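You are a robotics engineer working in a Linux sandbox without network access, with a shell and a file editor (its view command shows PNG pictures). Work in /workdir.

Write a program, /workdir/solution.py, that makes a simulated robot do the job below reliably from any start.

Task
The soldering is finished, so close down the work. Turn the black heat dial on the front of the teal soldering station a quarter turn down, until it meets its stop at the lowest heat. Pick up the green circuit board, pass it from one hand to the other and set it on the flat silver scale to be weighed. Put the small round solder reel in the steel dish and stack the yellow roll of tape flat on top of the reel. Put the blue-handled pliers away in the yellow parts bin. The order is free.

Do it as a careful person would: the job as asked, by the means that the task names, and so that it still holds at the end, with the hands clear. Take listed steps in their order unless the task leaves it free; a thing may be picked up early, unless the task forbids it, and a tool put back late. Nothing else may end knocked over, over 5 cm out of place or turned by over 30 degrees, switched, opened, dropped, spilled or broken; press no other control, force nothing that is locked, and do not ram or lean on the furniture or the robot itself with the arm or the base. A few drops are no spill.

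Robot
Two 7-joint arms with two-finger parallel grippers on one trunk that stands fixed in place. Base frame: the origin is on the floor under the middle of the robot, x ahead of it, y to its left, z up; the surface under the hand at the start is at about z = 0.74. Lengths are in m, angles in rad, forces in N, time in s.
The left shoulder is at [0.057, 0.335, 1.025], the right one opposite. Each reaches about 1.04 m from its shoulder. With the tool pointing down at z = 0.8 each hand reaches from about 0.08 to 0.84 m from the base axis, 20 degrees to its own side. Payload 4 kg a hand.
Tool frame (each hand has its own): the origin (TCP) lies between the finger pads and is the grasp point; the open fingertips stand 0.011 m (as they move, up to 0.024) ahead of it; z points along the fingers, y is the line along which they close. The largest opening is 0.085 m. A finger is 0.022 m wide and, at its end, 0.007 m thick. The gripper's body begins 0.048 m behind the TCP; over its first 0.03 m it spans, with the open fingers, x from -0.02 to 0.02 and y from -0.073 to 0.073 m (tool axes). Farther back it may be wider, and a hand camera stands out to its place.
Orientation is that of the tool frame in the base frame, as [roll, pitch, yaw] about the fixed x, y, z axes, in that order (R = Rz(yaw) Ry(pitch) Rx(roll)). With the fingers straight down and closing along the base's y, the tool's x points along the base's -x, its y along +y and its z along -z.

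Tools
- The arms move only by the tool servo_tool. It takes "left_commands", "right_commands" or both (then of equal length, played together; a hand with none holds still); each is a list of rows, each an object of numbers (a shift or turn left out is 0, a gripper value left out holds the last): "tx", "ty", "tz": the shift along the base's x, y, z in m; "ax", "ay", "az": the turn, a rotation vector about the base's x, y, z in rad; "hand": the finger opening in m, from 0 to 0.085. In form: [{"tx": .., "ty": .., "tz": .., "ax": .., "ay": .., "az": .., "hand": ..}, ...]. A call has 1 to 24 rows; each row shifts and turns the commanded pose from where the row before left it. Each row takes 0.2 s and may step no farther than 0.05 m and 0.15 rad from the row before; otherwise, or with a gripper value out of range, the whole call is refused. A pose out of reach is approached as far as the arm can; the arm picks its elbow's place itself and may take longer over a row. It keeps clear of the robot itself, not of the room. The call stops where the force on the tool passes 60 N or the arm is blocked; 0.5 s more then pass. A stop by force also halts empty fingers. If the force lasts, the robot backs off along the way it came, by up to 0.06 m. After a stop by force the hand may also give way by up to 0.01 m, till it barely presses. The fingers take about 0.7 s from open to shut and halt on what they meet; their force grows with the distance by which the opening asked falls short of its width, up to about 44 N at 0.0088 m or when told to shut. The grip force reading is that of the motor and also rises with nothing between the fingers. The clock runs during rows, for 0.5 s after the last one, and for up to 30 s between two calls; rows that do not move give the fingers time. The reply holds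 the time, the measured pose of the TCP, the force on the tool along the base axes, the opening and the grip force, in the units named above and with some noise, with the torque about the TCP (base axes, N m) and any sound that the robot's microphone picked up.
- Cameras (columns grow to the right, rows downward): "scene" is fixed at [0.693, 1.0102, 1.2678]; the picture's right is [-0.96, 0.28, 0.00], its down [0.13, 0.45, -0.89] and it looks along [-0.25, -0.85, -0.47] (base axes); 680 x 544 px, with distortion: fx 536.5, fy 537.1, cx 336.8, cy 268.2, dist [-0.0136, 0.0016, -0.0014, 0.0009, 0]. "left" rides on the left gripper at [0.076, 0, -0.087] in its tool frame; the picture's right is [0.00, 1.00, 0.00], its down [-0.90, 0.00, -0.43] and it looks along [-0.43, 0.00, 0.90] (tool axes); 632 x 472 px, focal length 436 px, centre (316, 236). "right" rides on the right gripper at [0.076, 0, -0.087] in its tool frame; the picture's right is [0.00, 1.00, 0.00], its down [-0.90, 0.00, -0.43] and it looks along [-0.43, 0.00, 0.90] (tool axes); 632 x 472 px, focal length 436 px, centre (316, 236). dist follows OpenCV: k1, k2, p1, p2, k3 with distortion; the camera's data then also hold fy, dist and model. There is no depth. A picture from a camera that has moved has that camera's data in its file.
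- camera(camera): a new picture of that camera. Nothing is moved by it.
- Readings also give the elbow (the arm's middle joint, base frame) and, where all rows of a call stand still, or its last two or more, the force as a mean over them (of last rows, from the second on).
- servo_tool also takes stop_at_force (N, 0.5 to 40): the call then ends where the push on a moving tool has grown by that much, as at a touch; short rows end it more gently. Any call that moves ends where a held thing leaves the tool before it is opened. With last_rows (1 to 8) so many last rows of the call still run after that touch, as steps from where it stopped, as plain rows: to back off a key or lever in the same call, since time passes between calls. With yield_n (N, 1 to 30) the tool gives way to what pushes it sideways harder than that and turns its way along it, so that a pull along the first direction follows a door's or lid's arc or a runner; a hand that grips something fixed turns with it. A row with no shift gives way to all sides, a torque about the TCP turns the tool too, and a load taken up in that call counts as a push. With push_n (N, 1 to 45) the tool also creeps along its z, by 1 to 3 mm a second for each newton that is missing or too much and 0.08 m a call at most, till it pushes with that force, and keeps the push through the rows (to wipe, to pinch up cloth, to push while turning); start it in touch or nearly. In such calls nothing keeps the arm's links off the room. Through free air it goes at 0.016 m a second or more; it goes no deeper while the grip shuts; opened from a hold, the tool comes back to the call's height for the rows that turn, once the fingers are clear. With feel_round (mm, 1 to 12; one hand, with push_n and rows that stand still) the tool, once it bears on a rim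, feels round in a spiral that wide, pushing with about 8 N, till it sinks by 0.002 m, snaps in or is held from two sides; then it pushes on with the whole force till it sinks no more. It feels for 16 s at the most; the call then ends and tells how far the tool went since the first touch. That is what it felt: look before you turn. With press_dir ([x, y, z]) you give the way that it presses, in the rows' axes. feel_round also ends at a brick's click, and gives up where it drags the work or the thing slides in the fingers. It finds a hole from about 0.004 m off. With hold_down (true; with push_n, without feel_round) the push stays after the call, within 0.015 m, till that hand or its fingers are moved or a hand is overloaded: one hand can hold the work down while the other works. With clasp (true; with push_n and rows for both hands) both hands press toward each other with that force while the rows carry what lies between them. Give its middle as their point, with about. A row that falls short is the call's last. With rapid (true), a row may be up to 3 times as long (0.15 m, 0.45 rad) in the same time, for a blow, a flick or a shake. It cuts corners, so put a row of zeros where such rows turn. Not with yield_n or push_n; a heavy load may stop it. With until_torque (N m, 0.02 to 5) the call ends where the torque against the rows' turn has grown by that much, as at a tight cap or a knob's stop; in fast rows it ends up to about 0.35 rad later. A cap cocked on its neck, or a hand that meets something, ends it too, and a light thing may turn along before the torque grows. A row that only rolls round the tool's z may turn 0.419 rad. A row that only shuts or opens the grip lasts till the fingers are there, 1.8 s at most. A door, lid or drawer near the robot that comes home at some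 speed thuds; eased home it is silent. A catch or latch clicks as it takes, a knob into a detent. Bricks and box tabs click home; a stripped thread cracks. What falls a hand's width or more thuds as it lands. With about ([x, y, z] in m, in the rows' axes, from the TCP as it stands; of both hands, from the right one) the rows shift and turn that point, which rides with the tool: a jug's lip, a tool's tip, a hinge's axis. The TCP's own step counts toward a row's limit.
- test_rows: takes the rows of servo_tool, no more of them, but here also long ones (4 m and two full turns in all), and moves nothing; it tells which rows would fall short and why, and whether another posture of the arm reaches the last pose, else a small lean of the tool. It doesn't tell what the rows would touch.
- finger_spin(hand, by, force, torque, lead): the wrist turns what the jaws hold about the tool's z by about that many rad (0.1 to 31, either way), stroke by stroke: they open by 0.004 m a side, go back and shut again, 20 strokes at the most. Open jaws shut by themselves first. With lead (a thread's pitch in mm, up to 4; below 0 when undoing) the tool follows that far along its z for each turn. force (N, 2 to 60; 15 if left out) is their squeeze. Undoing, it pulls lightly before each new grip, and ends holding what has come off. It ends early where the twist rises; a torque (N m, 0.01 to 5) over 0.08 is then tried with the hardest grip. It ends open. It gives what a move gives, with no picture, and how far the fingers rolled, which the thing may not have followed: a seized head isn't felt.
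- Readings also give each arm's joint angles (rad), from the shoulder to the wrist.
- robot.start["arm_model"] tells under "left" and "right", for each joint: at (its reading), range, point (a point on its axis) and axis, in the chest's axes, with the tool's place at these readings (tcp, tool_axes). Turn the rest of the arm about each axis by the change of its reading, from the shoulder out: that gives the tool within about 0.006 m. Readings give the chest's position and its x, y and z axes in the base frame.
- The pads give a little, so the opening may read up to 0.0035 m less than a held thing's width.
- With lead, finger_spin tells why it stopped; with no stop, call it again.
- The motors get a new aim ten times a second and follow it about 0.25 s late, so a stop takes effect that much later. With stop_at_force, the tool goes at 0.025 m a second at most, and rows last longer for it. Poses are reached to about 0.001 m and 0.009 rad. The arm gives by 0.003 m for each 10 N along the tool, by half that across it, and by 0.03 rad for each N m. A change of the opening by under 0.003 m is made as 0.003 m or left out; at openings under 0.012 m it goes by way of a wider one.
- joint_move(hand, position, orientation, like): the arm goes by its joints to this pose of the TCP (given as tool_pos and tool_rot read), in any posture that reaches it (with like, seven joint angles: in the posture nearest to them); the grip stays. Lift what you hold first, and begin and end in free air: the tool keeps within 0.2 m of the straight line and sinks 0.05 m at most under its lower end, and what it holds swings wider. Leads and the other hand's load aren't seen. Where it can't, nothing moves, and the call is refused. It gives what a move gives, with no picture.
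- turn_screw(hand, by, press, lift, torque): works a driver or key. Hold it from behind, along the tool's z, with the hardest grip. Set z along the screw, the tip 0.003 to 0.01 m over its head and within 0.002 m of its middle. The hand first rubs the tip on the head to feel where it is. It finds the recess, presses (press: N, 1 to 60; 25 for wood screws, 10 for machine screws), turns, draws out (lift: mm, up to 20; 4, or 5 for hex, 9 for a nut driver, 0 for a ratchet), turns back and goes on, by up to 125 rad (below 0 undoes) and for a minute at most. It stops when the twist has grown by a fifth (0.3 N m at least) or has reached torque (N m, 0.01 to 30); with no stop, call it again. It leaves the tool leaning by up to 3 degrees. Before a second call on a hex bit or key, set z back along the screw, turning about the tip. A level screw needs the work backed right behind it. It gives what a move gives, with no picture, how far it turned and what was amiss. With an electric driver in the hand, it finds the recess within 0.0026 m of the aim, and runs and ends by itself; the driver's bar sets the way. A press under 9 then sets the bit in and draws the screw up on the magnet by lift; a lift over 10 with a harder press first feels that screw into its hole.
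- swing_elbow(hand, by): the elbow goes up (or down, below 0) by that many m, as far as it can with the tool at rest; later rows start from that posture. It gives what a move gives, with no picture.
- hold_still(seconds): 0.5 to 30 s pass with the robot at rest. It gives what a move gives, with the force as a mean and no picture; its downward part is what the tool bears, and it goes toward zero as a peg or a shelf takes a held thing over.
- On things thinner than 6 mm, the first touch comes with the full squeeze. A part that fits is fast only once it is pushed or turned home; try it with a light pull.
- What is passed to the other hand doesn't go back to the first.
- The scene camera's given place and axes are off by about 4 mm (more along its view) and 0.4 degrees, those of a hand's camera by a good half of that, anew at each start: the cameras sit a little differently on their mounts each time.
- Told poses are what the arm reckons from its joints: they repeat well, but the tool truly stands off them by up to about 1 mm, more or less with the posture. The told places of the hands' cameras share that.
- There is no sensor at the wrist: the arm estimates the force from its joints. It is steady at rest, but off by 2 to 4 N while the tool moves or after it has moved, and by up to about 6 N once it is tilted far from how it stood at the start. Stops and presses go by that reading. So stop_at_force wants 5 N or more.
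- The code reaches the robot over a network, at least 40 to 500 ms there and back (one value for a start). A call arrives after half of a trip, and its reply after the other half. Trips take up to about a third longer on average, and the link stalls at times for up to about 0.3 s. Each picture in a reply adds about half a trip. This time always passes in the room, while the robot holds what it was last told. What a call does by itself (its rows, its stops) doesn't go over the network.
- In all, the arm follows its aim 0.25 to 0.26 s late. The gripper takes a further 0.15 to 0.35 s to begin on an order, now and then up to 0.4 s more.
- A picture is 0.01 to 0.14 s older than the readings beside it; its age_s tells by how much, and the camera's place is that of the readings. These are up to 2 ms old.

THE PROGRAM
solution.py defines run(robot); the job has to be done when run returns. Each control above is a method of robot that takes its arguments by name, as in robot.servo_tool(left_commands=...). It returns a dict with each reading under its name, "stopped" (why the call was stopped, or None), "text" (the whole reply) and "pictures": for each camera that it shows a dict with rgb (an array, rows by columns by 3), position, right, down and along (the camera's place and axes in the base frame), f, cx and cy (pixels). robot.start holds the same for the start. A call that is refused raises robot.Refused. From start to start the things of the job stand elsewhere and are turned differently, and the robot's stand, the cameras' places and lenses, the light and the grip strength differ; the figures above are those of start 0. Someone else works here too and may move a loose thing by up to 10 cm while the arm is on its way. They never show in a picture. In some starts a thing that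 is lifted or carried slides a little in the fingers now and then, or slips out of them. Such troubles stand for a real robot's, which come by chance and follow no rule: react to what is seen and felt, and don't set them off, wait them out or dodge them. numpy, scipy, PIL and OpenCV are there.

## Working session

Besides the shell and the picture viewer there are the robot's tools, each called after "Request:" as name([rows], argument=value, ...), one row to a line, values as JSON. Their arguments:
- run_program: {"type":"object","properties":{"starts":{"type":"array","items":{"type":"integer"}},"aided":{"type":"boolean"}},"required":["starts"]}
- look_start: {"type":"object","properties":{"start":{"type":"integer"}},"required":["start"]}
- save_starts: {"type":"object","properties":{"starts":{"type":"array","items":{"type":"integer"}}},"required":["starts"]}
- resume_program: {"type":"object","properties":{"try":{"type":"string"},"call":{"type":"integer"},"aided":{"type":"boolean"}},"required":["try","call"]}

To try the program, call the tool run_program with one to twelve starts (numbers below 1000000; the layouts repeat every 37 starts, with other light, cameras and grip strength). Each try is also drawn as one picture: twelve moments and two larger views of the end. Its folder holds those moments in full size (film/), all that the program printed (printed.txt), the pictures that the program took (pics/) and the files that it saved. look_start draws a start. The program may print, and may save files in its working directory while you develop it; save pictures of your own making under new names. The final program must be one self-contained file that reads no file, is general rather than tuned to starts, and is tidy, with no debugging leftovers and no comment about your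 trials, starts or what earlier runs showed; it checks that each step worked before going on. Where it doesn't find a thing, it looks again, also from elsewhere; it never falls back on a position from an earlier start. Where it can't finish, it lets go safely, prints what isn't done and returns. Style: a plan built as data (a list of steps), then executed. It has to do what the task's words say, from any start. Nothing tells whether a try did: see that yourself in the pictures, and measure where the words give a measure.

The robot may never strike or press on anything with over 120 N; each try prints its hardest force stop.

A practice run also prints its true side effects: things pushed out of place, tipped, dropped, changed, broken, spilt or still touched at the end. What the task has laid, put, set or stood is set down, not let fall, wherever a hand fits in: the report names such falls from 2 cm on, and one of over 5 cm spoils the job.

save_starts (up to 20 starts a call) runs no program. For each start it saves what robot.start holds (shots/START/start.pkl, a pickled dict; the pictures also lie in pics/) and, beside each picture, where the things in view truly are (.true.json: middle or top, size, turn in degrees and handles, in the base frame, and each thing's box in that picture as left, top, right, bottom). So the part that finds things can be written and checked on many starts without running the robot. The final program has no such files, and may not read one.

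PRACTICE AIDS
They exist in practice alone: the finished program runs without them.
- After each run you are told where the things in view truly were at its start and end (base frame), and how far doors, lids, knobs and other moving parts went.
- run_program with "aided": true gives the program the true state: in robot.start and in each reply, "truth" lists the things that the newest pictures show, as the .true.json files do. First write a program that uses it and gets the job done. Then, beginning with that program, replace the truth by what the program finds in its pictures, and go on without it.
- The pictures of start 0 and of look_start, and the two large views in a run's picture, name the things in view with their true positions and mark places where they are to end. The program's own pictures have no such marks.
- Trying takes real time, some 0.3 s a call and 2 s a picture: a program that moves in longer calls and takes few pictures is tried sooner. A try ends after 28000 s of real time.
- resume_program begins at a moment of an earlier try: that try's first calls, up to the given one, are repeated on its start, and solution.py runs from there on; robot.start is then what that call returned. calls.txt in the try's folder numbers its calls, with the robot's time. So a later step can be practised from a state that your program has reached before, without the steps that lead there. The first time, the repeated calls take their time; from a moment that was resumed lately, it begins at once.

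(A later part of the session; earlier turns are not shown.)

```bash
    elif thing is PLIERS:
        sides = [(frame.yaw + end, PLIERS_GRIP * heading(frame.yaw)) for end in (0, np.pi)]
        leans = product(deg([0, -8, 8, -16, 16]), deg([0, -5, 5]))
    else:
        sides = [(yaw, 0) for yaw in deg(np.arange(0, 360, 15))]
        leans = product(deg([0, -12, 12, -24, 24]), [0.0])
    for (yaw, offset), (tilt, roll) in product(sides, leans):
        yield 4 * abs(tilt) + 25 * abs(roll), grip_pose(thing, frame.pos + offset, yaw, tilt, roll)


def crowding(bench, thing, poses):
    """For each grip, how much the hand would be in the way of other things."""
    opening = thing.width + FINGER_ROOM
    hand, tip = hand_points(opening), tip_reach(opening)
    across = steps(0.013, 0.0065)
    pads = box(across, opening / 2 + np.array([0.002, 0.007, 0.012, 0.017]), (tip - 0.004, tip - 0.016))
    links = box(across, opening / 2 + np.array([0.022, 0.034]), (tip - 0.036,))
    probes = np.vstack([pads, links, pads * [1, -1, 1], links * [1, -1, 1]])
    frames = [pose.frame for pose in poses]
    costs = 8 * bench.clutter(np.array([frame.place(probes) for frame in frames])).mean(1)
    for index, (pose, frame) in enumerate(zip(poses, frames)):
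        points = frame.place(hand)
        low = points[points[:, 2] > bench.places[thing].pos[2] + 0.008]
        under = [t for t in (SCALE, REEL) if bench.within(t, bench.places[thing].pos)]
        costs[index] += 12 * ramp(bench.clearance(low, [thing] + under, True), 0.012, -0.004) ** 2
        costs[index] += sum(3 for arm, missed in bench.misses if apart(missed.pos, pose.pos) < 0.015
                            and abs(wrap(missed.yaw - pose.yaw)) < 0.4)
    return costs


def plan_grip(bench, thing, arms, later, to_pass):
    """The best arm and grip; later(arm, pose) is the cost of what follows from that grip."""
    options = []
    for (cost, pose), arm in product(list(grips(bench, thing, to_pass)), arms):
        pose = arm.unwound(pose)
        cost += arm.effort(pose) + apart(pose.pos, arm.shoulder)
        if np.isfinite(cost + arm.strain(pose.shifted(0.05 * UP))):
            options.append([cost, arm, pose])
    options = sorted(options, key=lambda option: option[0])[:120]
    if options:
        for option, cost in zip(options, crowding(bench, thing, [pose for *_, pose in options])):
            option[0] += cost + later(*option[1:])
    return bench.choose(options, lambda arm, pose: arm.route(pose), f"the {thing.name}")


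def following(pose, before, after):
    """A pose that has moved along with a thing."""
    spin = wrap(after.yaw - before.yaw)
    return replace(pose, pos=after.pos + turn(spin * UP) @ (pose.pos - before.pos), yaw=pose.yaw + spin)


def close_in(bench, arm, thing, grip):
    """Come down over a thing, looking at it twice; the corrected grip, or None if it has moved."""
    for height in (0.1, 0.035):
        before = bench.places[thing]
        over = arm.within_reach(grip.shifted(height * UP))
        arm.travel(over, thing.width + FINGER_ROOM)
        if not bench.sight(bench.look(arm), thing):
            bench.locate(thing)
            return None
        after = bench.places[thing]
        if apart(before.pos, after.pos) > 0.012 or abs(wrap(after.yaw - before.yaw)) > 0.15:
            return None
        grip = following(grip, before, after)
    return grip


def pick_up(bench, thing, arms, later, to_pass=False):
    bench.place_of(thing)
    for _ in range(5):
        arm, grip = plan_grip(bench, thing, arms, later, to_pass)
        grip = close_in(bench, arm, thing, grip)
        if grip:
            break
    else:
        raise Trouble(f"the {thing.name} does not stay where it was seen")
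    arm.move(grip.shifted(0.028 * UP))
    short = arm.creep(grip)
    if short > 0.007:
        bench.misses.append((arm, grip))
        raise Trouble(f"the fingers met something on their way down to the {thing.name}")
    if short > 0.002:
        arm.move(arm.pose.shifted(0.002 * UP))
    grasp(arm, thing, bench.places[thing])
    return arm


def grasp(arm, thing, frame):
    """Close the fingers on a thing and check by their opening that they have it."""
    arm.set_fingers(thing.width - SQUEEZE)
    if abs(arm.opening - thing.width) > 0.006:
        found = arm.opening
        arm.set_fingers(thing.width + FINGER_ROOM)
        raise Trouble(f"the fingers closed to {found * 1000:.0f} mm on the {thing.name}")
    hold = arm.tool.relative(frame)
    arm.load, arm.hold = thing, Frame(hold.pos * [1, 0, 1], hold.rot)


def holding_at(arm, hold, spot, yaw, roll=0.0):
    """The pose that holds a thing level, with its underside at the spot."""
    tilt, level_roll = lean(hold.rot[:, 2])
    return arm.unwound(tool_with(hold.pos, spot, yaw, tilt, level_roll + roll))


def carry_way(bench, arm, goal):
    """Up, across and to the goal's place, no higher than needed to clear what is on the bench."""
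    load = arm.hold.place(arm.load.body)
    points = np.vstack([hand_points(arm.opening), load])
    here = arm.pose
    level = [pose.pos[2] + CARRY_LEVEL - pose.frame.place(load)[:, 2].min() for pose in (here, goal)]
    for height in max(*level, goal.pos[2]) + np.arange(0, 0.2, 0.005):
        ends = [arm.within_reach(pose.at_height(height)) for pose in (here, goal)]
        poses = ends[:1] + arm.line(*ends, 0.02, 0.2)
        if bench.clearance(np.vstack([pose.frame.place(points) for pose in poses])) > 0.009:
            break
    return ends


def carry(bench, arm, goal):
    arm.move(*carry_way(bench, arm, goal))


def rest_poses(bench, arm, thing, hold, support, yaws=None):
    """Ways to set a held thing on its support, each with a cost."""
    frame = bench.place_of(support)
    spot = frame.pos.copy()
    spot[2] = BENCH + {DISH: DISH_FLOOR, BIN: BIN_FLOOR, SCALE: SCALE.height}.get(
        support, frame.pos[2] - BENCH + support.height)
    if support is BIN:
        for end, roll in product((0, np.pi), deg([0, -4, 4])):
            pose = holding_at(arm, hold, spot, frame.yaw + end, roll)
            knuckles = frame.local(pose.frame.place(-0.075 * UP[None])[0])
            yield arm.effort(pose) + 25 * abs(roll), pose.shifted(-knuckles[1] * frame.rot[:, 1])
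        return
    if support is SCALE:
        spot += PAN_OFFSET * heading(frame.yaw) * np.sign(np.cos(frame.yaw))
    outward = bearing(spot - arm.shoulder)
    for yaw in yaws or outward + deg(np.arange(-180, 180, 30)):
        pose = holding_at(arm, hold, spot, yaw)
        yield arm.effort(pose) + 0.4 * abs(arm.spin(pose)), pose


PAN_OFFSET = 0.015      # the scale's display and key lie along the edge that faces the robot


def rest_cost(bench, thing, support):
    """For plan_grip: how hard it would be to set the thing down from a given grip."""
    known = {}

    def cost(arm, grip):
        key = arm, grip.tilt, grip.roll, thing.period and round(wrap(grip.yaw), 2)
        if key not in known:
            hold = grip.frame.relative(bench.places[thing])
            known[key] = min(cost for cost, _ in rest_poses(bench, arm, thing, hold, support))
        return known[key]
    return cost


def set_down(bench, arm, support):
    """Carry the arm's load to its support, see that this is still there, and set the load on it."""
    thing = arm.load
    for _ in range(4):
        before = bench.place_of(support)
        options = [(cost, arm, pose) for cost, pose in rest_poses(bench, arm, thing, arm.hold, support)]
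        _, rest = bench.choose(options, lambda arm, pose: carry_way(bench, arm, pose) + [pose],
                               f"the {support.name}")
        back = {DISH: 0.04, REEL: 0.05, SCALE: 0.08}.get(support, 0.0)
        carry(bench, arm, rest.shifted(0.04 * UP - back * heading(rest.yaw)))
        if not bench.sight(bench.look(arm), support):
            bench.locate(support)
        elif apart(before.pos, bench.places[support].pos) < 0.015 and abs(
                wrap(before.yaw - bench.places[support].yaw)) < 0.1:
            break
    else:
        raise Trouble(f"the {support.name} does not stay where it was seen")
    poses = [pose for _, pose in rest_poses(bench, arm, thing, arm.hold, support, [rest.yaw])]
    lower(bench, arm, min(poses, key=rest.turn_to), 0.05 if support is BIN else 0.016)


def lower(bench, arm, rest, feel_from):
    """Bring the load down till it rests, let go of it and lift the hand clear."""
    thing = arm.load
    over = arm.within_reach(rest.at_height(max(arm.tool.pos[2], rest.pos[2] + feel_from)))
    arm.move(over)
    arm.move(rest.shifted(feel_from * UP), pace=0.6)
    press = 0.005
    short = arm.creep(rest.shifted(-press * UP), 6.0, 0.0025) - press
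    if short > 0.015:
        arm.move(over)
        raise Trouble(f"the {thing.name} met something on its way down")
    frame = arm.carried
    bench.places[thing] = upright([*frame.pos[:2], (rest.frame.carry(arm.hold)).pos[2]],
                                  frame.yaw if thing.period else 0.0)
    arm.load = None
    arm.set_fingers(arm.opening + (0.01 if thing is PLIERS else FINGER_ROOM))
    arm.move(arm.within_reach(arm.pose.shifted(0.1 * UP)), pace=0.5)


def put(bench, thing, support):
    bench.place_of(support)
    arm = bench.holder(thing) or pick_up(bench, thing, bench.arms, rest_cost(bench, thing, support))
    set_down(bench, arm, support)


def free_spots(bench, spots, radius):
    """The cost of each spot as a place over which to hold or set a thing."""
    ring = np.vstack([circle(share * radius, 0.002, 12) for share in (0.3, 0.65, 1.0)])
    points = spots[:, None] + ring
    near = [ramp(bench.clearance(around), 0.01, -0.01) for around in points]
    return 5 * bench.clutter(points).mean(1) + 3 * np.array(near)


# ------------------------------------------------------------------------------------ handing over

def taking_pose(giver_pose, board):
    """The pose in which the other hand takes the free end of the board."""
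    along = board.rot[:, 0] * np.sign(board.rot[:, 0] @ heading(giver_pose.yaw))
    tip = giver_pose.pos + tip_reach(BOARD.width) * giver_pose.frame.rot[:, 2]
    given = (tip - board.pos) @ along
    spot = board.pos + along * min(-TAKER_GRIP, given - GIVER_GRIP - TAKER_GRIP)
    return grip_pose(BOARD, spot, giver_pose.yaw, TAKER_TILT)


def hand_over(bench, giver):
    taker = bench.other(giver)
    spots = box(np.arange(0.46, 0.67, 0.03), np.arange(-0.22, 0.11, 0.03), (BENCH,))
    options = []
    for spot, cost in zip(spots, free_spots(bench, spots, 0.07)):
        pose = holding_at(giver, giver.hold, spot + (CARRY_LEVEL - BENCH) * UP, giver.side * deg(60))
        taking = taker.unwound(taking_pose(pose, pose.frame.carry(giver.hold)))
        room = bench.clearance(taking.frame.place(HAND_BODY))
        cost += giver.strain(pose) + taker.strain(taking) + 10 * ramp(room, 0.02, 0.005)
        options.append((cost + apart(spot, giver.tool.pos) + apart(spot, bench.places[SCALE].pos),
                        giver, pose))
    _, offer = bench.choose(options, lambda arm, pose: carry_way(bench, arm, pose),
                            "a place to pass the board")
    carry(bench, giver, offer)
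    bench.look(giver)
    offer = holding_at(giver, giver.hold, offer.frame.carry(giver.hold).pos, offer.yaw)
    giver.move(offer)

    taking = taker.unwound(taking_pose(giver.pose, giver.carried))
    back = -taking.frame.rot[:, 2]
    taker.travel(taking.shifted(0.16 * back), BOARD.width + FINGER_ROOM)
    taker.move(taking.shifted(0.05 * back))
    try:
        giver.check_load()
        bench.measure_hold(giver, taker.look())
        taking = taker.unwound(taking_pose(giver.pose, giver.carried))
        taker.move(taking.shifted(0.04 * back))
        if taker.creep(taking, 8.0) > 0.004:
            raise Trouble("the taking hand met something on its way to the board")
        giver.check_load()
        grasp(taker, BOARD, giver.carried)
    except Trouble:
        taker.move(taker.pose.shifted(0.1 * back))
        raise
    giver.load = None
    giver.set_fingers(BOARD.width + FINGER_ROOM)
    bench.passed_to = taker if taker.opening > BOARD.width - 0.006 else None
    giver.move(giver.pose.shifted(0.05 * UP + 0.015 * heading(offer.yaw)), pace=0.5)
    giver.move(giver.within_reach(giver.pose.shifted(0.06 * UP + 0.06 * heading(offer.yaw))))
    giver.park()
    taker.check_load()


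def weigh_board(bench):
    bench.place_of(SCALE)
    if not bench.passed_to:
        nearer = min(bench.arms, key=lambda arm: apart(arm.shoulder, bench.places[SCALE].pos))
        hand_over(bench, bench.holder(BOARD) or pick_up(
            bench, BOARD, bench.arms, lambda arm, pose: 1.5 * (arm is nearer), to_pass=True))
    arm = bench.holder(BOARD) or pick_up(bench, BOARD, [bench.passed_to], rest_cost(bench, BOARD, SCALE))
    set_down(bench, arm, SCALE)


# --------------------------------------------------------------------------------------- the dial
# The dial's frame lies where its axis meets the panel, with x into the station and z up.
# Its angles count clockwise from straight up, as the robot sees them.

DIAL_ON_STATION = np.array([-0.061, -0.02, 0.048])
DIAL_LENGTH, DIAL_WIDTH = 0.0145, 0.0225
LOWEST_HEAT = deg(-100)
DIAL_TILT = deg(55)
STROKE = deg(34)
FIGURES = np.array([(0, -0.0214 * np.sin(a), 0.0214 * np.cos(a)) for a in deg([-100, 0, 100])])


def white_marks(view, frame, spots):
    """How much brighter than the black around them these spots of the panel or dial are."""
    value = np.exp(view.read(view.colour, view.pixels(frame.place(spots)))[..., 2])
    return np.maximum(value - np.median(value) - 0.15, 0)


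def find_dial(view, rough):
    """The dial's frame from the three figures printed around it; None if they do not show."""
    across, upward = steps(0.0066, 0.0003), steps(0.003, 0.0003)
    patch = box((0,), across, upward)
    tries = box((0,), steps(0.009, 0.001), steps(0.012, 0.001))
    spots = tries[:, None, None] + FIGURES[:, None] + patch[::3]
    shift = tries[white_marks(view, rough, spots).mean(2).prod(1).argmax()]
    rows, targets = [UP * 0.2], [rough.pos[2] * 0.2]
    for figure in FIGURES:
        middle = figure + shift
        for _ in range(3):
            white = white_marks(view, rough, middle + patch * [1, 1.1, 1.3])
            if white.mean() < 0.02:
                return None
            middle = white @ (middle + patch * [1, 1.1, 1.3]) / white.sum()
        ray = rough.place(middle[None])[0] - view.camera.pos
        beside = np.eye(3) - np.outer(ray, ray) / (ray @ ray)
        rows += list(beside)
        targets += list(beside @ (view.camera.pos - rough.rot @ figure))
    pos, misfit, *_ = np.linalg.lstsq(np.array(rows), np.array(targets), rcond=None)
    return Frame(pos, rough.rot) if misfit[0] < 0.002 ** 2 else None


def pointer_angle(view, dial):
    """The angle of the white line on the dial's face; None if it does not show."""
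    face = box((-DIAL_LENGTH,), steps(0.012, 0.0003), steps(0.012, 0.0003))
    face = face[np.hypot(*face[:, 1:].T) < 0.0105]
    white = white_marks(view, dial, face)
    if white.max() < 0.15:
        return None
    white = np.maximum(white - 0.3 * white.max(), 0)
    middle = white @ face[:, 1:] / white.sum()
    line = np.linalg.eigh(np.cov(face[:, 1:].T, aweights=white))[1][:, 1]
    y, z = line * np.sign(line @ middle)
    return float(np.arctan2(-y, z))


def dial_grip(dial):
    """Fingers slanting down onto the dial's sides, their upper corners just off the panel."""
    tip = dial.place(np.array([[-0.0025 - 0.011 * np.cos(DIAL_TILT), 0, -0.002]]))[0]
    return tool_with(tip_reach(DIAL_WIDTH) * UP, tip, dial.yaw, DIAL_TILT)


def read_dial(bench):
    """Bring a hand in front of the dial; that arm, the dial's frame and its angle."""
    for back, aside in ((0.045, 0.0), (0.06, 0.012), (0.04, -0.01)):
        station = bench.place_of(STATION)
        station = upright(station.pos, wrap(station.yaw - bearing(station.pos), np.pi) + bearing(station.pos))
        rough = Frame(station.place(DIAL_ON_STATION[None])[0], station.rot)
        grip = dial_grip(rough)
        front = grip.shifted(-back * grip.frame.rot[:, 2] + aside * rough.rot[:, 1])
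        options = [(arm.strain(front) + apart(arm.shoulder, front.pos), arm, front) for arm in bench.arms]
        arm, front = bench.choose(options, lambda arm, pose: arm.route(pose), "the dial")
        arm.travel(front, 0.04)
        view = bench.look(arm)
        dial = find_dial(view, rough)
        angle = dial and pointer_angle(view, dial)
        if angle is not None:
            return arm, dial, angle
        bench.locate(STATION)
    raise Trouble("the heat dial cannot be made out")


def turned_about(dial, pose, angle):
    frame = pose.frame.nudged(angle * turns(dial.rot[:, 0])[0], dial.pos)
    return Pose(frame.pos, pose.yaw + wrap(frame.yaw - pose.yaw), *lean(frame.rot[2]))


def turn_dial_down(bench):
    """Turn it in short strokes, with a grip light enough to slip when the dial meets its stop."""
    arm, dial, angle = read_dial(bench)
    grip, lead = dial_grip(dial), deg(5)
    back = -grip.frame.rot[:, 2]
    loose = DIAL_WIDTH + 0.011

    def swing(start, end, step):
        angles = np.linspace(start, end, int(abs(end - start) / step) + 2)[1:]
        if arm.play([arm.pose] + [turned_about(dial, grip, a) for a in angles]):
            raise Trouble("the hand was stopped while turning the dial")

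    try:
        arm.move(grip.shifted(0.025 * back), opening=loose)
        if arm.creep(grip, 8.0) > 0.004:
            raise Trouble("the fingers met something on their way to the dial")
        total = max(angle - LOWEST_HEAT, 0) + deg(7)
        count = int(np.ceil(total / STROKE))
        at = 0.0
        for _ in range(count):
            swing(at, lead, 0.1)
            arm.set_fingers(DIAL_WIDTH - 0.0037)
            if abs(arm.opening - DIAL_WIDTH + 0.0008) > 0.002:
                raise Trouble("the fingers did not close on the dial")
            at = lead - total / count
            swing(lead, at, 0.04)
            arm.set_fingers(loose)
    finally:
        if arm.opening < loose - 0.004:
            arm.set_fingers(loose)
        arm.move(arm.pose.shifted(-0.04 * arm.tool.rot[:, 2]), pace=0.4)


# -------------------------------------------------------------------------------------- checks

def dial_is_down(bench):
    return abs(read_dial(bench)[2] - LOWEST_HEAT) < deg(5)


def rests_in(bench, thing, support, inset):
    """Look whether a thing lies at least this far within its support's outline."""
    view = bench.locate(support)
    if thing not in bench.places or not bench.sight(view, thing):
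        bench.locate(thing)
    return bool(bench.within(support, bench.places[thing].pos, inset))


def tape_is_stacked(bench):
    return rests_in(bench, TAPE, DISH, 0.04) and apart(
        bench.places[TAPE].pos, bench.places[REEL].pos) < 0.008


# ---------------------------------------------------------------------------------------- the plan

class Step(NamedTuple):
    name: str
    action: Callable
    check: Callable


PLAN = [
    Step("turn the heat dial down to its stop", turn_dial_down, dial_is_down),
    Step("put the pliers in the parts bin",
         lambda bench: put(bench, PLIERS, BIN), lambda bench: rests_in(bench, PLIERS, BIN, 0.03)),
    Step("put the solder reel in the dish",
         lambda bench: put(bench, REEL, DISH), lambda bench: rests_in(bench, REEL, DISH, 0.05)),
    Step("pass the circuit board to the other hand and set it on the scale",
         weigh_board, lambda bench: rests_in(bench, BOARD, SCALE, 0.05)),
    Step("stack the tape on the reel", lambda bench: put(bench, TAPE, REEL), tape_is_stacked),
]
TRIES = 5


def carry_out(bench, step):
    for _ in range(TRIES):
        try:
            step.action(bench)
            if step.check(bench):
                return True
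            print(f"{step.name}: the check failed")
        except Dropped as drop:
            print(f"{step.name}: {drop}")
            bench.places[drop.thing] = upright([*drop.where[:2], BENCH])
            bench.locate(drop.thing)
        except Trouble as trouble:
            print(f"{step.name}: {trouble}")
    return False


def run(robot):
    bench = Bench(robot)
    bench.first_survey()
    undone = [step.name for step in PLAN if not carry_out(bench, step)]
    for arm in bench.arms:
        arm.park()
    print("Not done: " + "; ".join(undone) if undone else "All steps are done.")
E
cat > p9_dev.py <<'E'


# ---- DEV ONLY
import pickle, time, traceback
np.set_printoptions(precision=1,suppress=True,linewidth=200)
_LOG=open('log.txt','w'); _REC=[]; _T={}; _B=[]
NAMES={REEL:'solder reel',TAPE:'insulating tape',BOARD:'servo power board',PLIERS:'pliers',DISH:'dish',BIN:'yellow parts bin',SCALE:'bench scale pan',STATION:'soldering heat dial'}
def log(*a): print(*a,file=_LOG,flush=True)
def true_frame(th,T):
    t=T.get(NAMES[th])
    if t is None: return None
    c=np.array(t.get('centre',t.get('top')),float); yaw=np.radians(t.get('yaw',0))
    if 'foot_top_z' in t and th is not BIN: c[2]-=th.height/2
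    else: c[2]=BENCH
    if th is PLIERS: c+=0.0078*heading(yaw+np.pi/2)
    if th is SCALE: c[0]-=0.018; yaw=0
    if th is STATION: c+=[0.068,0.02,0]
    if th is BIN: yaw+=np.pi
    return upright(c,yaw)
def cmp(th,fr):
    tf=true_frame(th,_T)
    if tf is None: return ''
    return f"err {(fr.pos-tf.pos)*1000} yaw {np.degrees(wrap(fr.yaw-tf.yaw,th.period)) if th.period else 0:.1f} slant {np.degrees(fr.slant):.0f}/{_T[NAMES[th]].get('tilt')}"
def sg(s): return 'None' if s is None else f"c{s.colour:.2f} e{s.edges:.2f} s{s.seen:.2f} @{np.round(s.frame.pos*1000).astype(int)}"
_call=Link.call; _N=[0]
def call(self,tool,**a):
    r=_call(self,tool,**a); _N[0]+=1
    if tool=='camera':
        for t in r.get('truth',[]): _T[t['name']]=t
        b=_B[0]; arm=b.left if a['camera']=='left' else b.right
        _REC.append(dict(n=_N[0],arm=arm.name,tool=tuple(arm.tool),opening=arm.opening,mount=arm.mount,wood=arm.wood,truth=dict(_T),load=arm.load and arm.load.name,hold=arm.hold and tuple(arm.hold),places={k.name:tuple(v) for k,v in b.places.items()}))
        log(f"#{_N[0]} camera {arm.name}")
    elif tool=='test_rows':
        if 'fall short' in r['text']: log(f"#{_N[0]} test",r['text'][:230])
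    else:
        h='left' if 'left_commands' in a else 'right'; rows=a.get(h+'_commands',[])
        R=Rotation.from_euler('xyz',r[h+'_tool_rot']).as_matrix()
        log(f"#{_N[0]} t{r['time']} {tool[:5]} {h[0]} n{len(rows)} {'G' if 'stop_at_force' in a else ''} {np.round(np.array(r[h+'_tool_pos'])*1000,1)} y{np.degrees(bearing(R[:,0])):.0f} t{np.degrees(lean(R[2])[0]):.0f} w{r[h+'_grip_width']*1000:.1f} g{r[h+'_gripper_force']:.0f} F{r[h+'_wrist_force']}",(r['stopped'] or '')[:150],*[f'{k}:{v}' for k,v in r.items() if 'sound' in k or 'heard' in k])
    return r
Link.call=call
def hook(cls,name,after):
    f=getattr(cls,name)
    def g(self,*a,**k):
        r=f(self,*a,**k); after(self,r,*a); return r
    setattr(cls,name,g)
hook(Bench,'__init__',lambda b,r,robot:(_B.append(b),_T.update({t['name']:t for t in robot.start.get('truth',[])})))
hook(Bench,'sight',lambda b,r,view,th,*a:log('   sight',th.name,sg(r),r and cmp(th,r.frame)))
hook(Bench,'measure_hold',lambda b,r,arm,view:log('   hold',arm.load.name,sg(r),r and cmp(arm.load,r.frame)))
hook(Bench,'survey',lambda b,r,views,things:[log('   survey',t.name,'MISSING' if t in r else cmp(t,b.places[t])) for t in things])
_rd=read_dial
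def read_dial(b):
    arm,d,a=_rd(b); t=_T.get('soldering heat dial')
    log('   dial',round(np.degrees(a),1),t and (t['now'],(d.pos-t['pivot'])*1000),round(np.degrees(d.yaw),1),'mount',arm.mount*1000); return arm,d,a
_print=print
def print(*a,**k):
    _print(*a,**k)
    if 'file' not in k: _print('>>>',*a,file=_LOG,flush=True)
_run=run
def run(robot):
    try: _run(robot)
    except BaseException:
        log(traceback.format_exc()); raise
    finally:
        log('cpu',time.process_time()); pickle.dump(_REC,open('rec.pkl','wb'))
E
cat > build.sh <<'E'
cd /workdir/dev; cat p1_head.py p2_shapes.py p3_vision.py p4_arm.py p5_bench.py p6_tasks.py > final.py
if [ "$1" = final ]; then cp final.py ../solution.py; else cat final.py p9_dev.py > ../solution.py; fi; python3 -m py_compile ../solution.py
E
sh build.sh; python3 - <<'E'
exec(open('/workdir/dev/final.py').read())
p=Pose(np.zeros(3),0.7,0.4,0.2); R=p.frame.rot
print(lean(R[2]),p.frame.yaw, np.round(Pose(np.zeros(3),0,0.5).frame.rot,2), tip_reach(0.085),tip_reach(0.05),tip_reach(0.0225),len(hand_points(0.06)))
E
```

```text
(0.39999999999999997, 0.20000000000000007) 0.7 [[ 0.88 -0.    0.48]
 [ 0.   -1.   -0.  ]
 [ 0.48  0.   -0.88]] 0.011181557238286656 0.021164194815394423 0.02423152540339983 644
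```

```bash
cd /workdir; ls; ls dev; wc -l dev/p*.py solution.py
```

```text
__pycache__
dev
pics
runs
shots
solution.py
start0
a.png
b.png
build.sh
common.py
final.py
h.png
p1_head.py
p2_shapes.py
p3_vision.py
p4_arm.py
p5_bench.py
p6_tasks.py
p9_dev.py
scene0.png
scene1.png
scene2.png
scene3.png
t1.py
t2.py
t3.py
vt.py
xlib.py
   106 dev/p1_head.py
   120 dev/p2_shapes.py
   209 dev/p3_vision.py
   255 dev/p4_arm.py
   211 dev/p5_bench.py
   482 dev/p6_tasks.py
    64 dev/p9_dev.py
  1447 solution.py
  2894 total
```

```bash
cd /workdir/dev; cat p1_head.py p2_shapes.py p3_vision.py
```

```text
"""Close down a soldering bench with two arms.

The things are found in the hand cameras by fitting their shapes to colour and edges. Every step
of PLAN is carried out, checked by a fresh look, and tried again if the check fails.
"""
from dataclasses import dataclass, replace
from itertools import product
from typing import Callable, NamedTuple

import cv2
import numpy as np
from scipy.spatial.transform import Rotation

BENCH = 0.74
X, Y, UP = np.eye(3)
FULLY_OPEN = 0.085
deg = np.radians


class Trouble(Exception):
    """Something did not go as planned; the step may be tried again."""


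# ------------------------------------------------------------------------------------- geometry

def turn(vector):
    return Rotation.from_rotvec(vector).as_matrix()


def heading(angle):
    return np.array([np.cos(angle), np.sin(angle), 0.0])


def bearing(vector):
    return float(np.arctan2(vector[1], vector[0]))


def wrap(angle, period=2 * np.pi):
    return (angle + period / 2) % period - period / 2


def apart(a, b):
    """Horizontal distance."""
    return np.hypot(a[..., 0] - b[..., 0], a[..., 1] - b[..., 1])


def ramp(value, zero, one):
    return np.clip((value - zero) / (one - zero), 0.0, 1.0)


def steps(limit, step):
    """Evenly spaced values from -limit to limit, zero among them."""
    count = int(round(limit / step))
    return np.arange(-count, count + 1) * step


class Frame(NamedTuple):
    """A rigid pose, or a batch of them along the first axis."""
    pos: np.ndarray
    rot: np.ndarray

    def place(self, points):
        return points @ np.swapaxes(self.rot, -1, -2) + self.pos[..., None, :]

    def local(self, points):
        return (points - self.pos) @ self.rot

    def carry(self, other):
        return Frame(self.pos + self.rot @ other.pos, self.rot @ other.rot)

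    def relative(self, other):
        return Frame(self.local(other.pos), self.rot.T @ other.rot)

    def nudged(self, twists, pivot):
        """Shifted by twists[..., :3] and turned by twists[..., 3:] about the pivot."""
        spin = turn(twists[..., 3:])
        return Frame(pivot + spin @ (self.pos - pivot) + twists[..., :3], spin @ self.rot)

    def pick(self, index):
        return Frame(self.pos[index], self.rot[index])

    @property
    def yaw(self):
        return bearing(self.rot[:, 0])

    @property
    def slant(self):
        return float(np.arccos(np.clip(self.rot[2, 2], -1, 1)))


def upright(pos, yaw=0.0):
    return Frame(np.array(pos, float), turn(yaw * UP))


def shifts(*axes):
    return np.array([np.r_[axis, 0, 0, 0] for axis in axes]).reshape(-1, 6)


def turns(*axes):
    return np.array([np.r_[0, 0, 0, axis] for axis in axes]).reshape(-1, 6)


def box(xs, ys, zs):
    return np.array(list(product(xs, ys, zs)), float)


# ------------------------------------------------------------------------ shapes of the things
# A thing's frame lies in the middle of its underside, with x along its length.

def circle(radius, height, count=48):
    angle = np.linspace(0, 2 * np.pi, count + 1)
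    return np.c_[radius * np.cos(angle), radius * np.sin(angle), np.full(count + 1, height)]


def loop(corners, spacing):
    """A closed line through the corners, with points about this far apart."""
    corners = np.array(corners, float)
    pieces = [np.linspace(a, b, max(1, round(np.linalg.norm(b - a) / spacing)), endpoint=False)
              for a, b in zip(corners, np.roll(corners, -1, 0))]
    return np.vstack(pieces + [corners[:1]])


def rectangle(length, width, height, spacing, bevel=0.0):
    x, y = length / 2, width / 2
    half = [(x, bevel - y), (x, y - bevel), (x - bevel, y), (bevel - x, y)] if bevel else [
        (x, -y), (x, y)]
    return loop([(s * a, s * b, height) for s in (1, -1) for a, b in half], spacing)


@dataclass(frozen=True, eq=False)
class Thing:
    """What a thing looks like. Its lines run with its colour on their left."""
    name: str
    tint: str
    lines: tuple
    height: float
    margin: float               # how far beside its lines the colour is tested
    period: float = 0.0         # the turn after which it looks the same; 0 if it is round
    solid: bool = False         # its sides have its colour too
    patches: tuple = ()         # (tint, points) that it also shows
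    width: float = 0.0          # between the fingers that hold it

    def __post_init__(self):
        ends = np.concatenate([np.stack([line[:-1], line[1:]], 1) for line in self.lines])
        edge = ends.mean(1)
        along = ends[:, 1] - ends[:, 0]
        outward = np.cross(along, UP)
        outward /= np.linalg.norm(outward, axis=1, keepdims=True)
        body = np.vstack([edge] + [points for _, points in self.patches])
        body = np.vstack([body, body * [1, 1, 0]])
        vars(self).update(ends=ends, edge=edge, outward=outward, body=body,
                          radius=float(np.hypot(*body[:, :2].T).max()))


def pliers_handle(side):
    profile = [(-0.086, 0.0160, 0.0250), (-0.076, 0.0143, 0.0269), (-0.052, 0.0147, 0.0274),
               (-0.028, 0.0134, 0.0266), (-0.010, 0.0110, 0.0248), (0.008, 0.0063, 0.0235),
               (0.016, 0.0085, 0.0210)]
    corners = [(x, side * inner, 0.008) for x, inner, _ in profile]
    corners += [(x, side * outer, 0.008) for x, _, outer in profile[::-1]]
    return loop(corners[::side], 0.009)


BIN_LENGTH, BIN_WIDTH, BIN_HEIGHT, BIN_FLOOR = 0.23, 0.15, 0.11, 0.003
BIN_RIM = [(-0.115, -0.075, 0.11), (0.055, -0.075, 0.11), (0.115, -0.075, 0.05),
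           (0.115, 0.075, 0.05), (0.055, 0.075, 0.11), (-0.115, 0.075, 0.11)]
DISH_FLOOR = 0.014
PCB_LEVEL = 0.0095

REEL = Thing("solder reel", "grey", (circle(0.026, 0.022),), 0.022, 0.004, width=0.052,
             patches=(("grey", circle(0.012, 0.022, 8)),))
TAPE = Thing("roll of tape", "yellow", (circle(0.031, 0.019, 40), circle(0.0203, 0.019, 24)[::-1]),
             0.019, 0.004, width=0.062, patches=(("plain", circle(0.0175, 0.019, 12)),))
BOARD = Thing("circuit board", "green", (rectangle(0.07, 0.05, PCB_LEVEL, 0.004),), 0.023, 0.004,
              np.pi, width=0.05, patches=(("green", rectangle(0.04, 0.02, PCB_LEVEL, 0.01)),))
PLIERS = Thing("pliers", "blue", (pliers_handle(1), pliers_handle(-1)), 0.016, 0.005, 2 * np.pi,
               width=0.051, patches=(("grey", box(np.linspace(0.04, 0.084, 5), (-0.005, 0.005),
                                                  (0.012,))),))
DISH = Thing("steel dish", "grey", (circle(0.075, 0.042, 72),), 0.042, 0.007,
             patches=(("grey", np.vstack([circle(r, DISH_FLOOR, 12) for r in (0.04, 0.055)])),))
BIN = Thing("parts bin", "yellow", (loop(BIN_RIM, 0.01),), BIN_HEIGHT, 0.008, 2 * np.pi, True,
            patches=(("yellow", rectangle(0.18, 0.1, BIN_FLOOR, 0.04)),))
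SCALE = Thing("scale", "grey", (rectangle(0.218, 0.168, 0.018, 0.01, 0.014),), 0.018, 0.008, np.pi,
              patches=(("grey", rectangle(0.13, 0.1, 0.018, 0.03)),))
STATION = Thing("soldering station", "teal", (rectangle(0.12, 0.108, 0.09, 0.008),), 0.092, 0.007,
                np.pi, True, patches=(("teal", rectangle(0.06, 0.09, 0.092, 0.02)),))
THINGS = (REEL, TAPE, BOARD, PLIERS, DISH, BIN, SCALE, STATION)


# ----------------------------------------------------------------- shape of a hand (tool frame)

def tip_reach(opening):
    """How far the fingertips stand ahead of the TCP; they swing forward as they close."""
    return np.sqrt(0.0575 ** 2 - (opening / 2 - 0.0057) ** 2) - 0.033


def finger_parts(opening):
    """Corners of the convex parts of both fingers."""
    gap, tip = opening / 2, tip_reach(opening)
    knuckle = 0.063 + 0.12 * opening
    links = [(gap - 0.001, tip - 0.038), (gap + 0.033, tip - 0.046), (knuckle, -0.074),
             (knuckle, -0.084), (0.01, -0.084)]
    parts = [box((-0.011, 0.011), (gap, gap + 0.0075), (tip, tip - 0.04)),
             box((-0.011, 0.011), (gap, gap + 0.0145), (tip - 0.007, tip - 0.04)),
             np.array([(x, y, z) for x in (-0.019, 0.019) for y, z in links])]
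    return parts + [part * [1, -1, 1] for part in parts]


HAND_BODY = np.vstack([
    box((0.064, 0.082, 0.1), (-0.017, 0.017), (-0.083, -0.116)),        # camera
    box((-0.054,), (-0.02, 0.02), (-0.084, -0.121)),                    # box opposite it
    box((0.082,), (-0.048, 0, 0.048), (-0.135, -0.172)),                # wrist module
    *[circle(0.042, z, 8) for z in (-0.1, -0.15, -0.2, -0.25, -0.31)]])


def pad_edges():
    """Edges of the open finger pads that stand out against the bench."""
    gap, tip = FULLY_OPEN / 2, tip_reach(FULLY_OPEN)
    lines = [np.linspace(a, b, 9) for a, b in (
        ((0.0092, gap + 0.006, tip - 0.0008), (0.0092, gap + 0.001, tip - 0.0008)),
        ((0.006, gap, tip), (-0.006, gap, tip)),
        ((-0.0108, gap, tip - 0.007), (-0.0108, gap, tip - 0.028)))]
    lines += [line[::-1] * [1, -1, 1] for line in lines]
    return np.concatenate([np.stack([line[:-1], line[1:]], 1) for line in lines])


# --------------------------------------------------------------------------------------- vision

TINTS = {
    "grey": lambda r, b, v: (ramp(np.hypot(r + 0.145, b - 0.3), 0.2, 0.11) * ramp(v, -1.5, -1.0)),
    "yellow": lambda r, b, v: ramp(b, -0.17, -0.33) * ramp(r, -0.25, -0.15),
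    "plain": lambda r, b, v: ramp(b, -0.33, -0.17),
    "green": lambda r, b, v: ramp(r + 0.6 * b, -0.06, -0.2) * ramp(r, -0.14, -0.22)
    * ramp(b, 0.33, 0.25),
    "blue": lambda r, b, v: ramp(b, 0.45, 0.6) * ramp(r, -0.21, -0.28),
    "teal": lambda r, b, v: ramp(r, -0.28, -0.4) * ramp(b, 0.15, 0.27) * ramp(b, 0.58, 0.46),
    "dark": lambda r, b, v: ramp(v, -0.6, -1.0),
    "finger": lambda r, b, v: ramp(v, -0.1, -0.4),
    "clutter": lambda r, b, v: np.maximum(ramp(np.hypot(r, b), 0.14, 0.22), ramp(v, -0.6, -0.9)),
}


class Sighting(NamedTuple):
    frame: Frame
    colour: float       # how well the colours match, up to 1
    edges: float        # the share of the visible outline that lies on an edge
    seen: float         # the share of the outline that is visible

    @property
    def merit(self):
        return self.colour + self.edges + 0.3 * self.seen

    @property
    def sure(self):
        return self.colour > 0.55 and self.edges > 0.6 and self.colour + self.edges > 1.4


class View:
    """A hand camera's picture: log red/green, blue/green and brightness, relative to the bench."""

    def __init__(self, picture, tool, wood=None):
        self.tool = tool
        self.camera = Frame(np.array(picture["position"], float),
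                            np.array([picture[k] for k in ("right", "down", "along")], float).T)
        self.focal = np.array([picture["f"], picture.get("fy", picture["f"])])
        self.centre = np.array([picture["cx"], picture["cy"]], float)
        light = np.log(cv2.GaussianBlur(picture["rgb"].astype(np.float32), (0, 0), 0.9) + 4)
        colour = light - light[..., 1:2] * np.float32([1, 0, 1])
        colour = colour[..., [0, 2, 1]]
        self.wood = self.bench_colour(colour[::3, ::3].reshape(-1, 3), wood)
        self.colour = (colour - self.wood).astype(np.float32)
        self.clear = np.zeros(colour.shape[:2], np.float32)
        self.clear[2:-2, 2:-2] = 1
        self.tints = {}

    @staticmethod
    def bench_colour(pixels, known):
        red, blue, value = pixels.T
        if known is None:
            return np.median(pixels[(red > -0.03) & (abs(blue + 0.38) < 0.27) & (value > 4.3)], 0)
        wooden = (np.hypot(red - known[0], blue - known[1]) < 0.08) & (value > known[2] - 0.8)
        return np.median(pixels[wooden], 0) if wooden.mean() > 0.1 else known

    def pixels(self, points):
        local = self.camera.local(points)
        return local[..., :2] / np.maximum(local[..., 2:], 0.005) * self.focal + self.centre

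    def on_plane(self, pixel, point, normal):
        """Where the ray through a pixel meets a plane."""
        ray = self.camera.rot @ np.r_[(pixel - self.centre) / self.focal, 1.0]
        return self.camera.pos + ray * ((point - self.camera.pos) @ normal) / (ray @ normal)

    @staticmethod
    def read(layer, pixels):
        flat = pixels.reshape(-1, 2).astype(np.float32)
        grid = np.pad(flat, ((0, -len(flat) % 1024), (0, 0))).reshape(-1, 1024, 2)
        values = cv2.remap(layer, grid, None, cv2.INTER_LINEAR)
        return values.reshape(-1, *layer.shape[2:])[:len(flat)].reshape(
            pixels.shape[:-1] + layer.shape[2:])

    def tint(self, name):
        if name not in self.tints:
            self.tints[name] = TINTS[name](*cv2.split(self.colour)).astype(np.float32)
        return self.tints[name]

    def silhouette(self, points, grow):
        mask = np.zeros(self.clear.shape, np.uint8)
        hull = cv2.convexHull(np.clip(self.pixels(points), -5000, 5000).astype(np.int32))
        cv2.fillConvexPoly(mask, hull, 1)
        cv2.polylines(mask, [hull], True, 1, 2 * grow + 1)
        return mask > 0

    def hide(self, points, grow=5):
        self.clear[self.silhouette(points, grow)] = 0

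    def mean_tint(self, name, points):
        pixels = self.pixels(points)
        clear = self.read(self.clear, pixels)
        return ((self.read(self.tint(name), pixels) * clear).sum(-1) + 0.005) / (clear.sum(-1) + 0.01)

    def colour_match(self, thing, frames, stride=1):
        """How well a thing's colour stops at its outline, and how much of that is in view."""
        edge, beside = thing.edge[::stride], thing.margin * thing.outward[::stride]
        inner, outer = (self.pixels(frames.place(edge + s * beside)) for s in (-1, 1))
        clear = self.read(self.clear, inner) * self.read(self.clear, outer)
        inside, outside = (self.read(self.tint(thing.tint), p) for p in (inner, outer))
        if thing.solid:
            foot = self.pixels(frames.place((edge + beside) * [1, 1, 0]))
            hidden = 1 - self.read(self.clear, foot)
            outside = np.minimum(outside, self.read(self.tint(thing.tint), foot) + hidden)
        if thing.tint == "grey":
            contrast = self.read(self.colour, inner) - self.read(self.colour, outer)
            outside *= ramp(abs(contrast[..., 2]), 0.5, 0.0)
        match = (inside * (1 - outside) * clear).sum(-1) / (clear.sum(-1) + 1)
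        for name, points in thing.patches:
            match *= 0.3 + 0.7 * self.mean_tint(name, frames.place(points))
        return match, clear.mean(-1)

    def edge_offsets(self, ends, tint, reach):
        """For each piece of an outline: its middle, normal, and the nearby edge's offset and weight."""
        ends = self.pixels(ends)
        middle, along = ends.mean(1), ends[:, 1] - ends[:, 0]
        normal = np.c_[-along[:, 1], along[:, 0]] / (np.hypot(*along.T)[:, None] + 1e-9)
        offsets = steps(reach + 3, 0.5)
        line = middle[:, None] + offsets[:, None] * normal[:, None]
        colour, share = self.read(self.colour, line), self.read(self.tint(tint), line)
        contrast = np.linalg.norm((colour[:, 8:-4] - colour[:, 4:-8]) * [2, 2, 1], axis=-1)
        strength = contrast / (contrast + 0.15) * (0.25 + 0.75 * share[:, :-12]) * (
            1 - 0.6 * share[:, 12:])
        offsets = offsets[6:-6]
        best = (strength * (1 - 0.3 * (offsets / reach) ** 2)).argmax(1)
        near = abs(offsets - offsets[best, None]) <= 1.5
        sharp = near * contrast ** 3 + 1e-12
        rows = np.arange(len(ends))
        clear = self.read(self.clear, line[:, 3:-3]).min(1) > 0.99
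        weight = ramp(contrast[rows, best], 0.04, 0.12) * ramp(strength[rows, best], 0.02, 0.2)
        return middle, normal, (sharp * offsets).sum(1) / sharp.sum(1), weight * clear, clear

    def snap(self, ends, tint, frame, freedom, reach, pivot=None):
        """Move a frame, by twists of about the sizes in freedom, till its outline lies on edges."""
        pivot = frame.place(ends.mean((0, 1))[None])[0] if pivot is None else pivot
        amount = np.zeros(len(freedom))
        for width in (reach, reach, max(reach / 2, 3), 3, 2.5):
            moved = frame.nudged(amount @ freedom, pivot)
            middle, normal, offset, weight, clear = self.edge_offsets(moved.place(ends), tint, width)
            probes = frame.nudged((amount + 0.01 * np.eye(len(freedom))) @ freedom, pivot)
            slope = 100 * ((self.pixels(probes.place(ends.mean(1))) - middle) * normal).sum(-1).T
            step = np.zeros(len(freedom))
            for scale in (width, width / 2, width / 4, width / 4):
                trust = weight / (1 + ((offset - slope @ step) / scale) ** 2) ** 2 / 4
                step = np.linalg.solve(slope.T * trust @ slope + np.eye(len(freedom)),
                                       slope.T * trust @ offset - amount)
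            amount += step
        fitting = weight * ramp(abs(offset - slope @ step), 2.0, 1.0)
        return frame.nudged(amount @ freedom, pivot), fitting.sum() / (clear.sum() + 1)

    def best_fit(self, thing, frames, freedom, least_seen):
        """The best of many candidate frames, snapped to the edges; None if none is in view."""
        if not len(frames.pos):
            return None
        scores = []
        for start in range(0, len(frames.pos), 4000):
            match, seen = self.colour_match(thing, frames.pick(slice(start, start + 4000)), 2)
            scores.append(match * (seen >= least_seen) * (0.7 + 0.3 * seen))
        scores = np.concatenate(scores)
        sightings = []
        while len(sightings) < 4 and scores.max() > 0.1:
            rough = frames.pick(scores.argmax())
            turned = abs(frames.rot - rough.rot).max((1, 2)) > 0.3
            scores[(np.linalg.norm(frames.pos - rough.pos, axis=1) < 2 * thing.margin) & ~turned] = 0
            reach = self.focal[0] * thing.margin / np.linalg.norm(rough.pos - self.camera.pos)
            frame, edges = self.snap(thing.ends, thing.tint, rough, freedom, np.clip(reach, 4, 14))
            match, seen = self.colour_match(thing, frame)
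            sightings.append(Sighting(frame, float(match), float(edges), float(seen)))
        return max(sightings, key=lambda sighting: sighting.merit, default=None)

    def find(self, thing, near, radius, ground, least_seen):
        """Look for an upright thing within the radius of a place; ground gives the level of spots."""
        span = steps(radius, thing.margin * (1.25 if thing.period else 0.9))
        spots = box(near[0] + span, near[1] + span, (BENCH,))
        spots = spots[apart(spots, near) <= radius]
        spots[:, 2] = ground(spots)
        probes = circle(0.6 * thing.radius, thing.edge[:, 2].mean(), 9)
        if thing is PLIERS:
            probes = circle(0.045, 0.008, 36)
        share = self.read(self.tint(thing.tint) * self.clear, self.pixels(spots[:, None] + probes))
        spots = spots[share.mean(1) > {PLIERS: 0.04, TAPE: 0.1}.get(thing, 0.3)]
        count = max(1, int(thing.period * thing.radius / (1.6 * thing.margin)))
        rots = turn(np.outer(np.arange(count) * thing.period / count, UP))
        frames = Frame(np.repeat(spots, count, 0), np.tile(rots, (len(spots), 1, 1)))
        return self.best_fit(thing, frames, sliding(thing), least_seen)


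def sliding(thing):
    """The ways in which a thing can move on a flat top."""
    return np.vstack([0.01 * shifts(X, Y)] + [0.2 * turns(UP)] * bool(thing.period))


def mount_error(views):
    """Where a hand's camera truly sits, relative to its given place, from how its pads appear."""
    ends, errors = pad_edges(), []
    span = steps(0.007, 0.001)
    for view in views:
        tool = view.tool
        middle, normal, *_ = view.edge_offsets(tool.place(ends), "finger", 3)
        tried = tool.nudged(box(span, span, span) @ shifts(*view.camera.rot.T), tool.pos)
        pixels = view.pixels(tried.place(ends.mean(1)))
        inner, outer = (view.read(view.colour, pixels + s * normal)[..., 2] for s in (-2.5, 2.5))
        rough = tried.pick(np.clip(outer - inner, 0, 0.6).sum(1).argmax())
        pads, support = view.snap(ends, "finger", rough, 0.01 * shifts(*view.camera.rot.T), 4)
        if support > 0.6:
            errors.append((tool.pos - pads.pos) @ view.camera.rot)
    return np.median(errors, 0) if errors else np.zeros(3)
```

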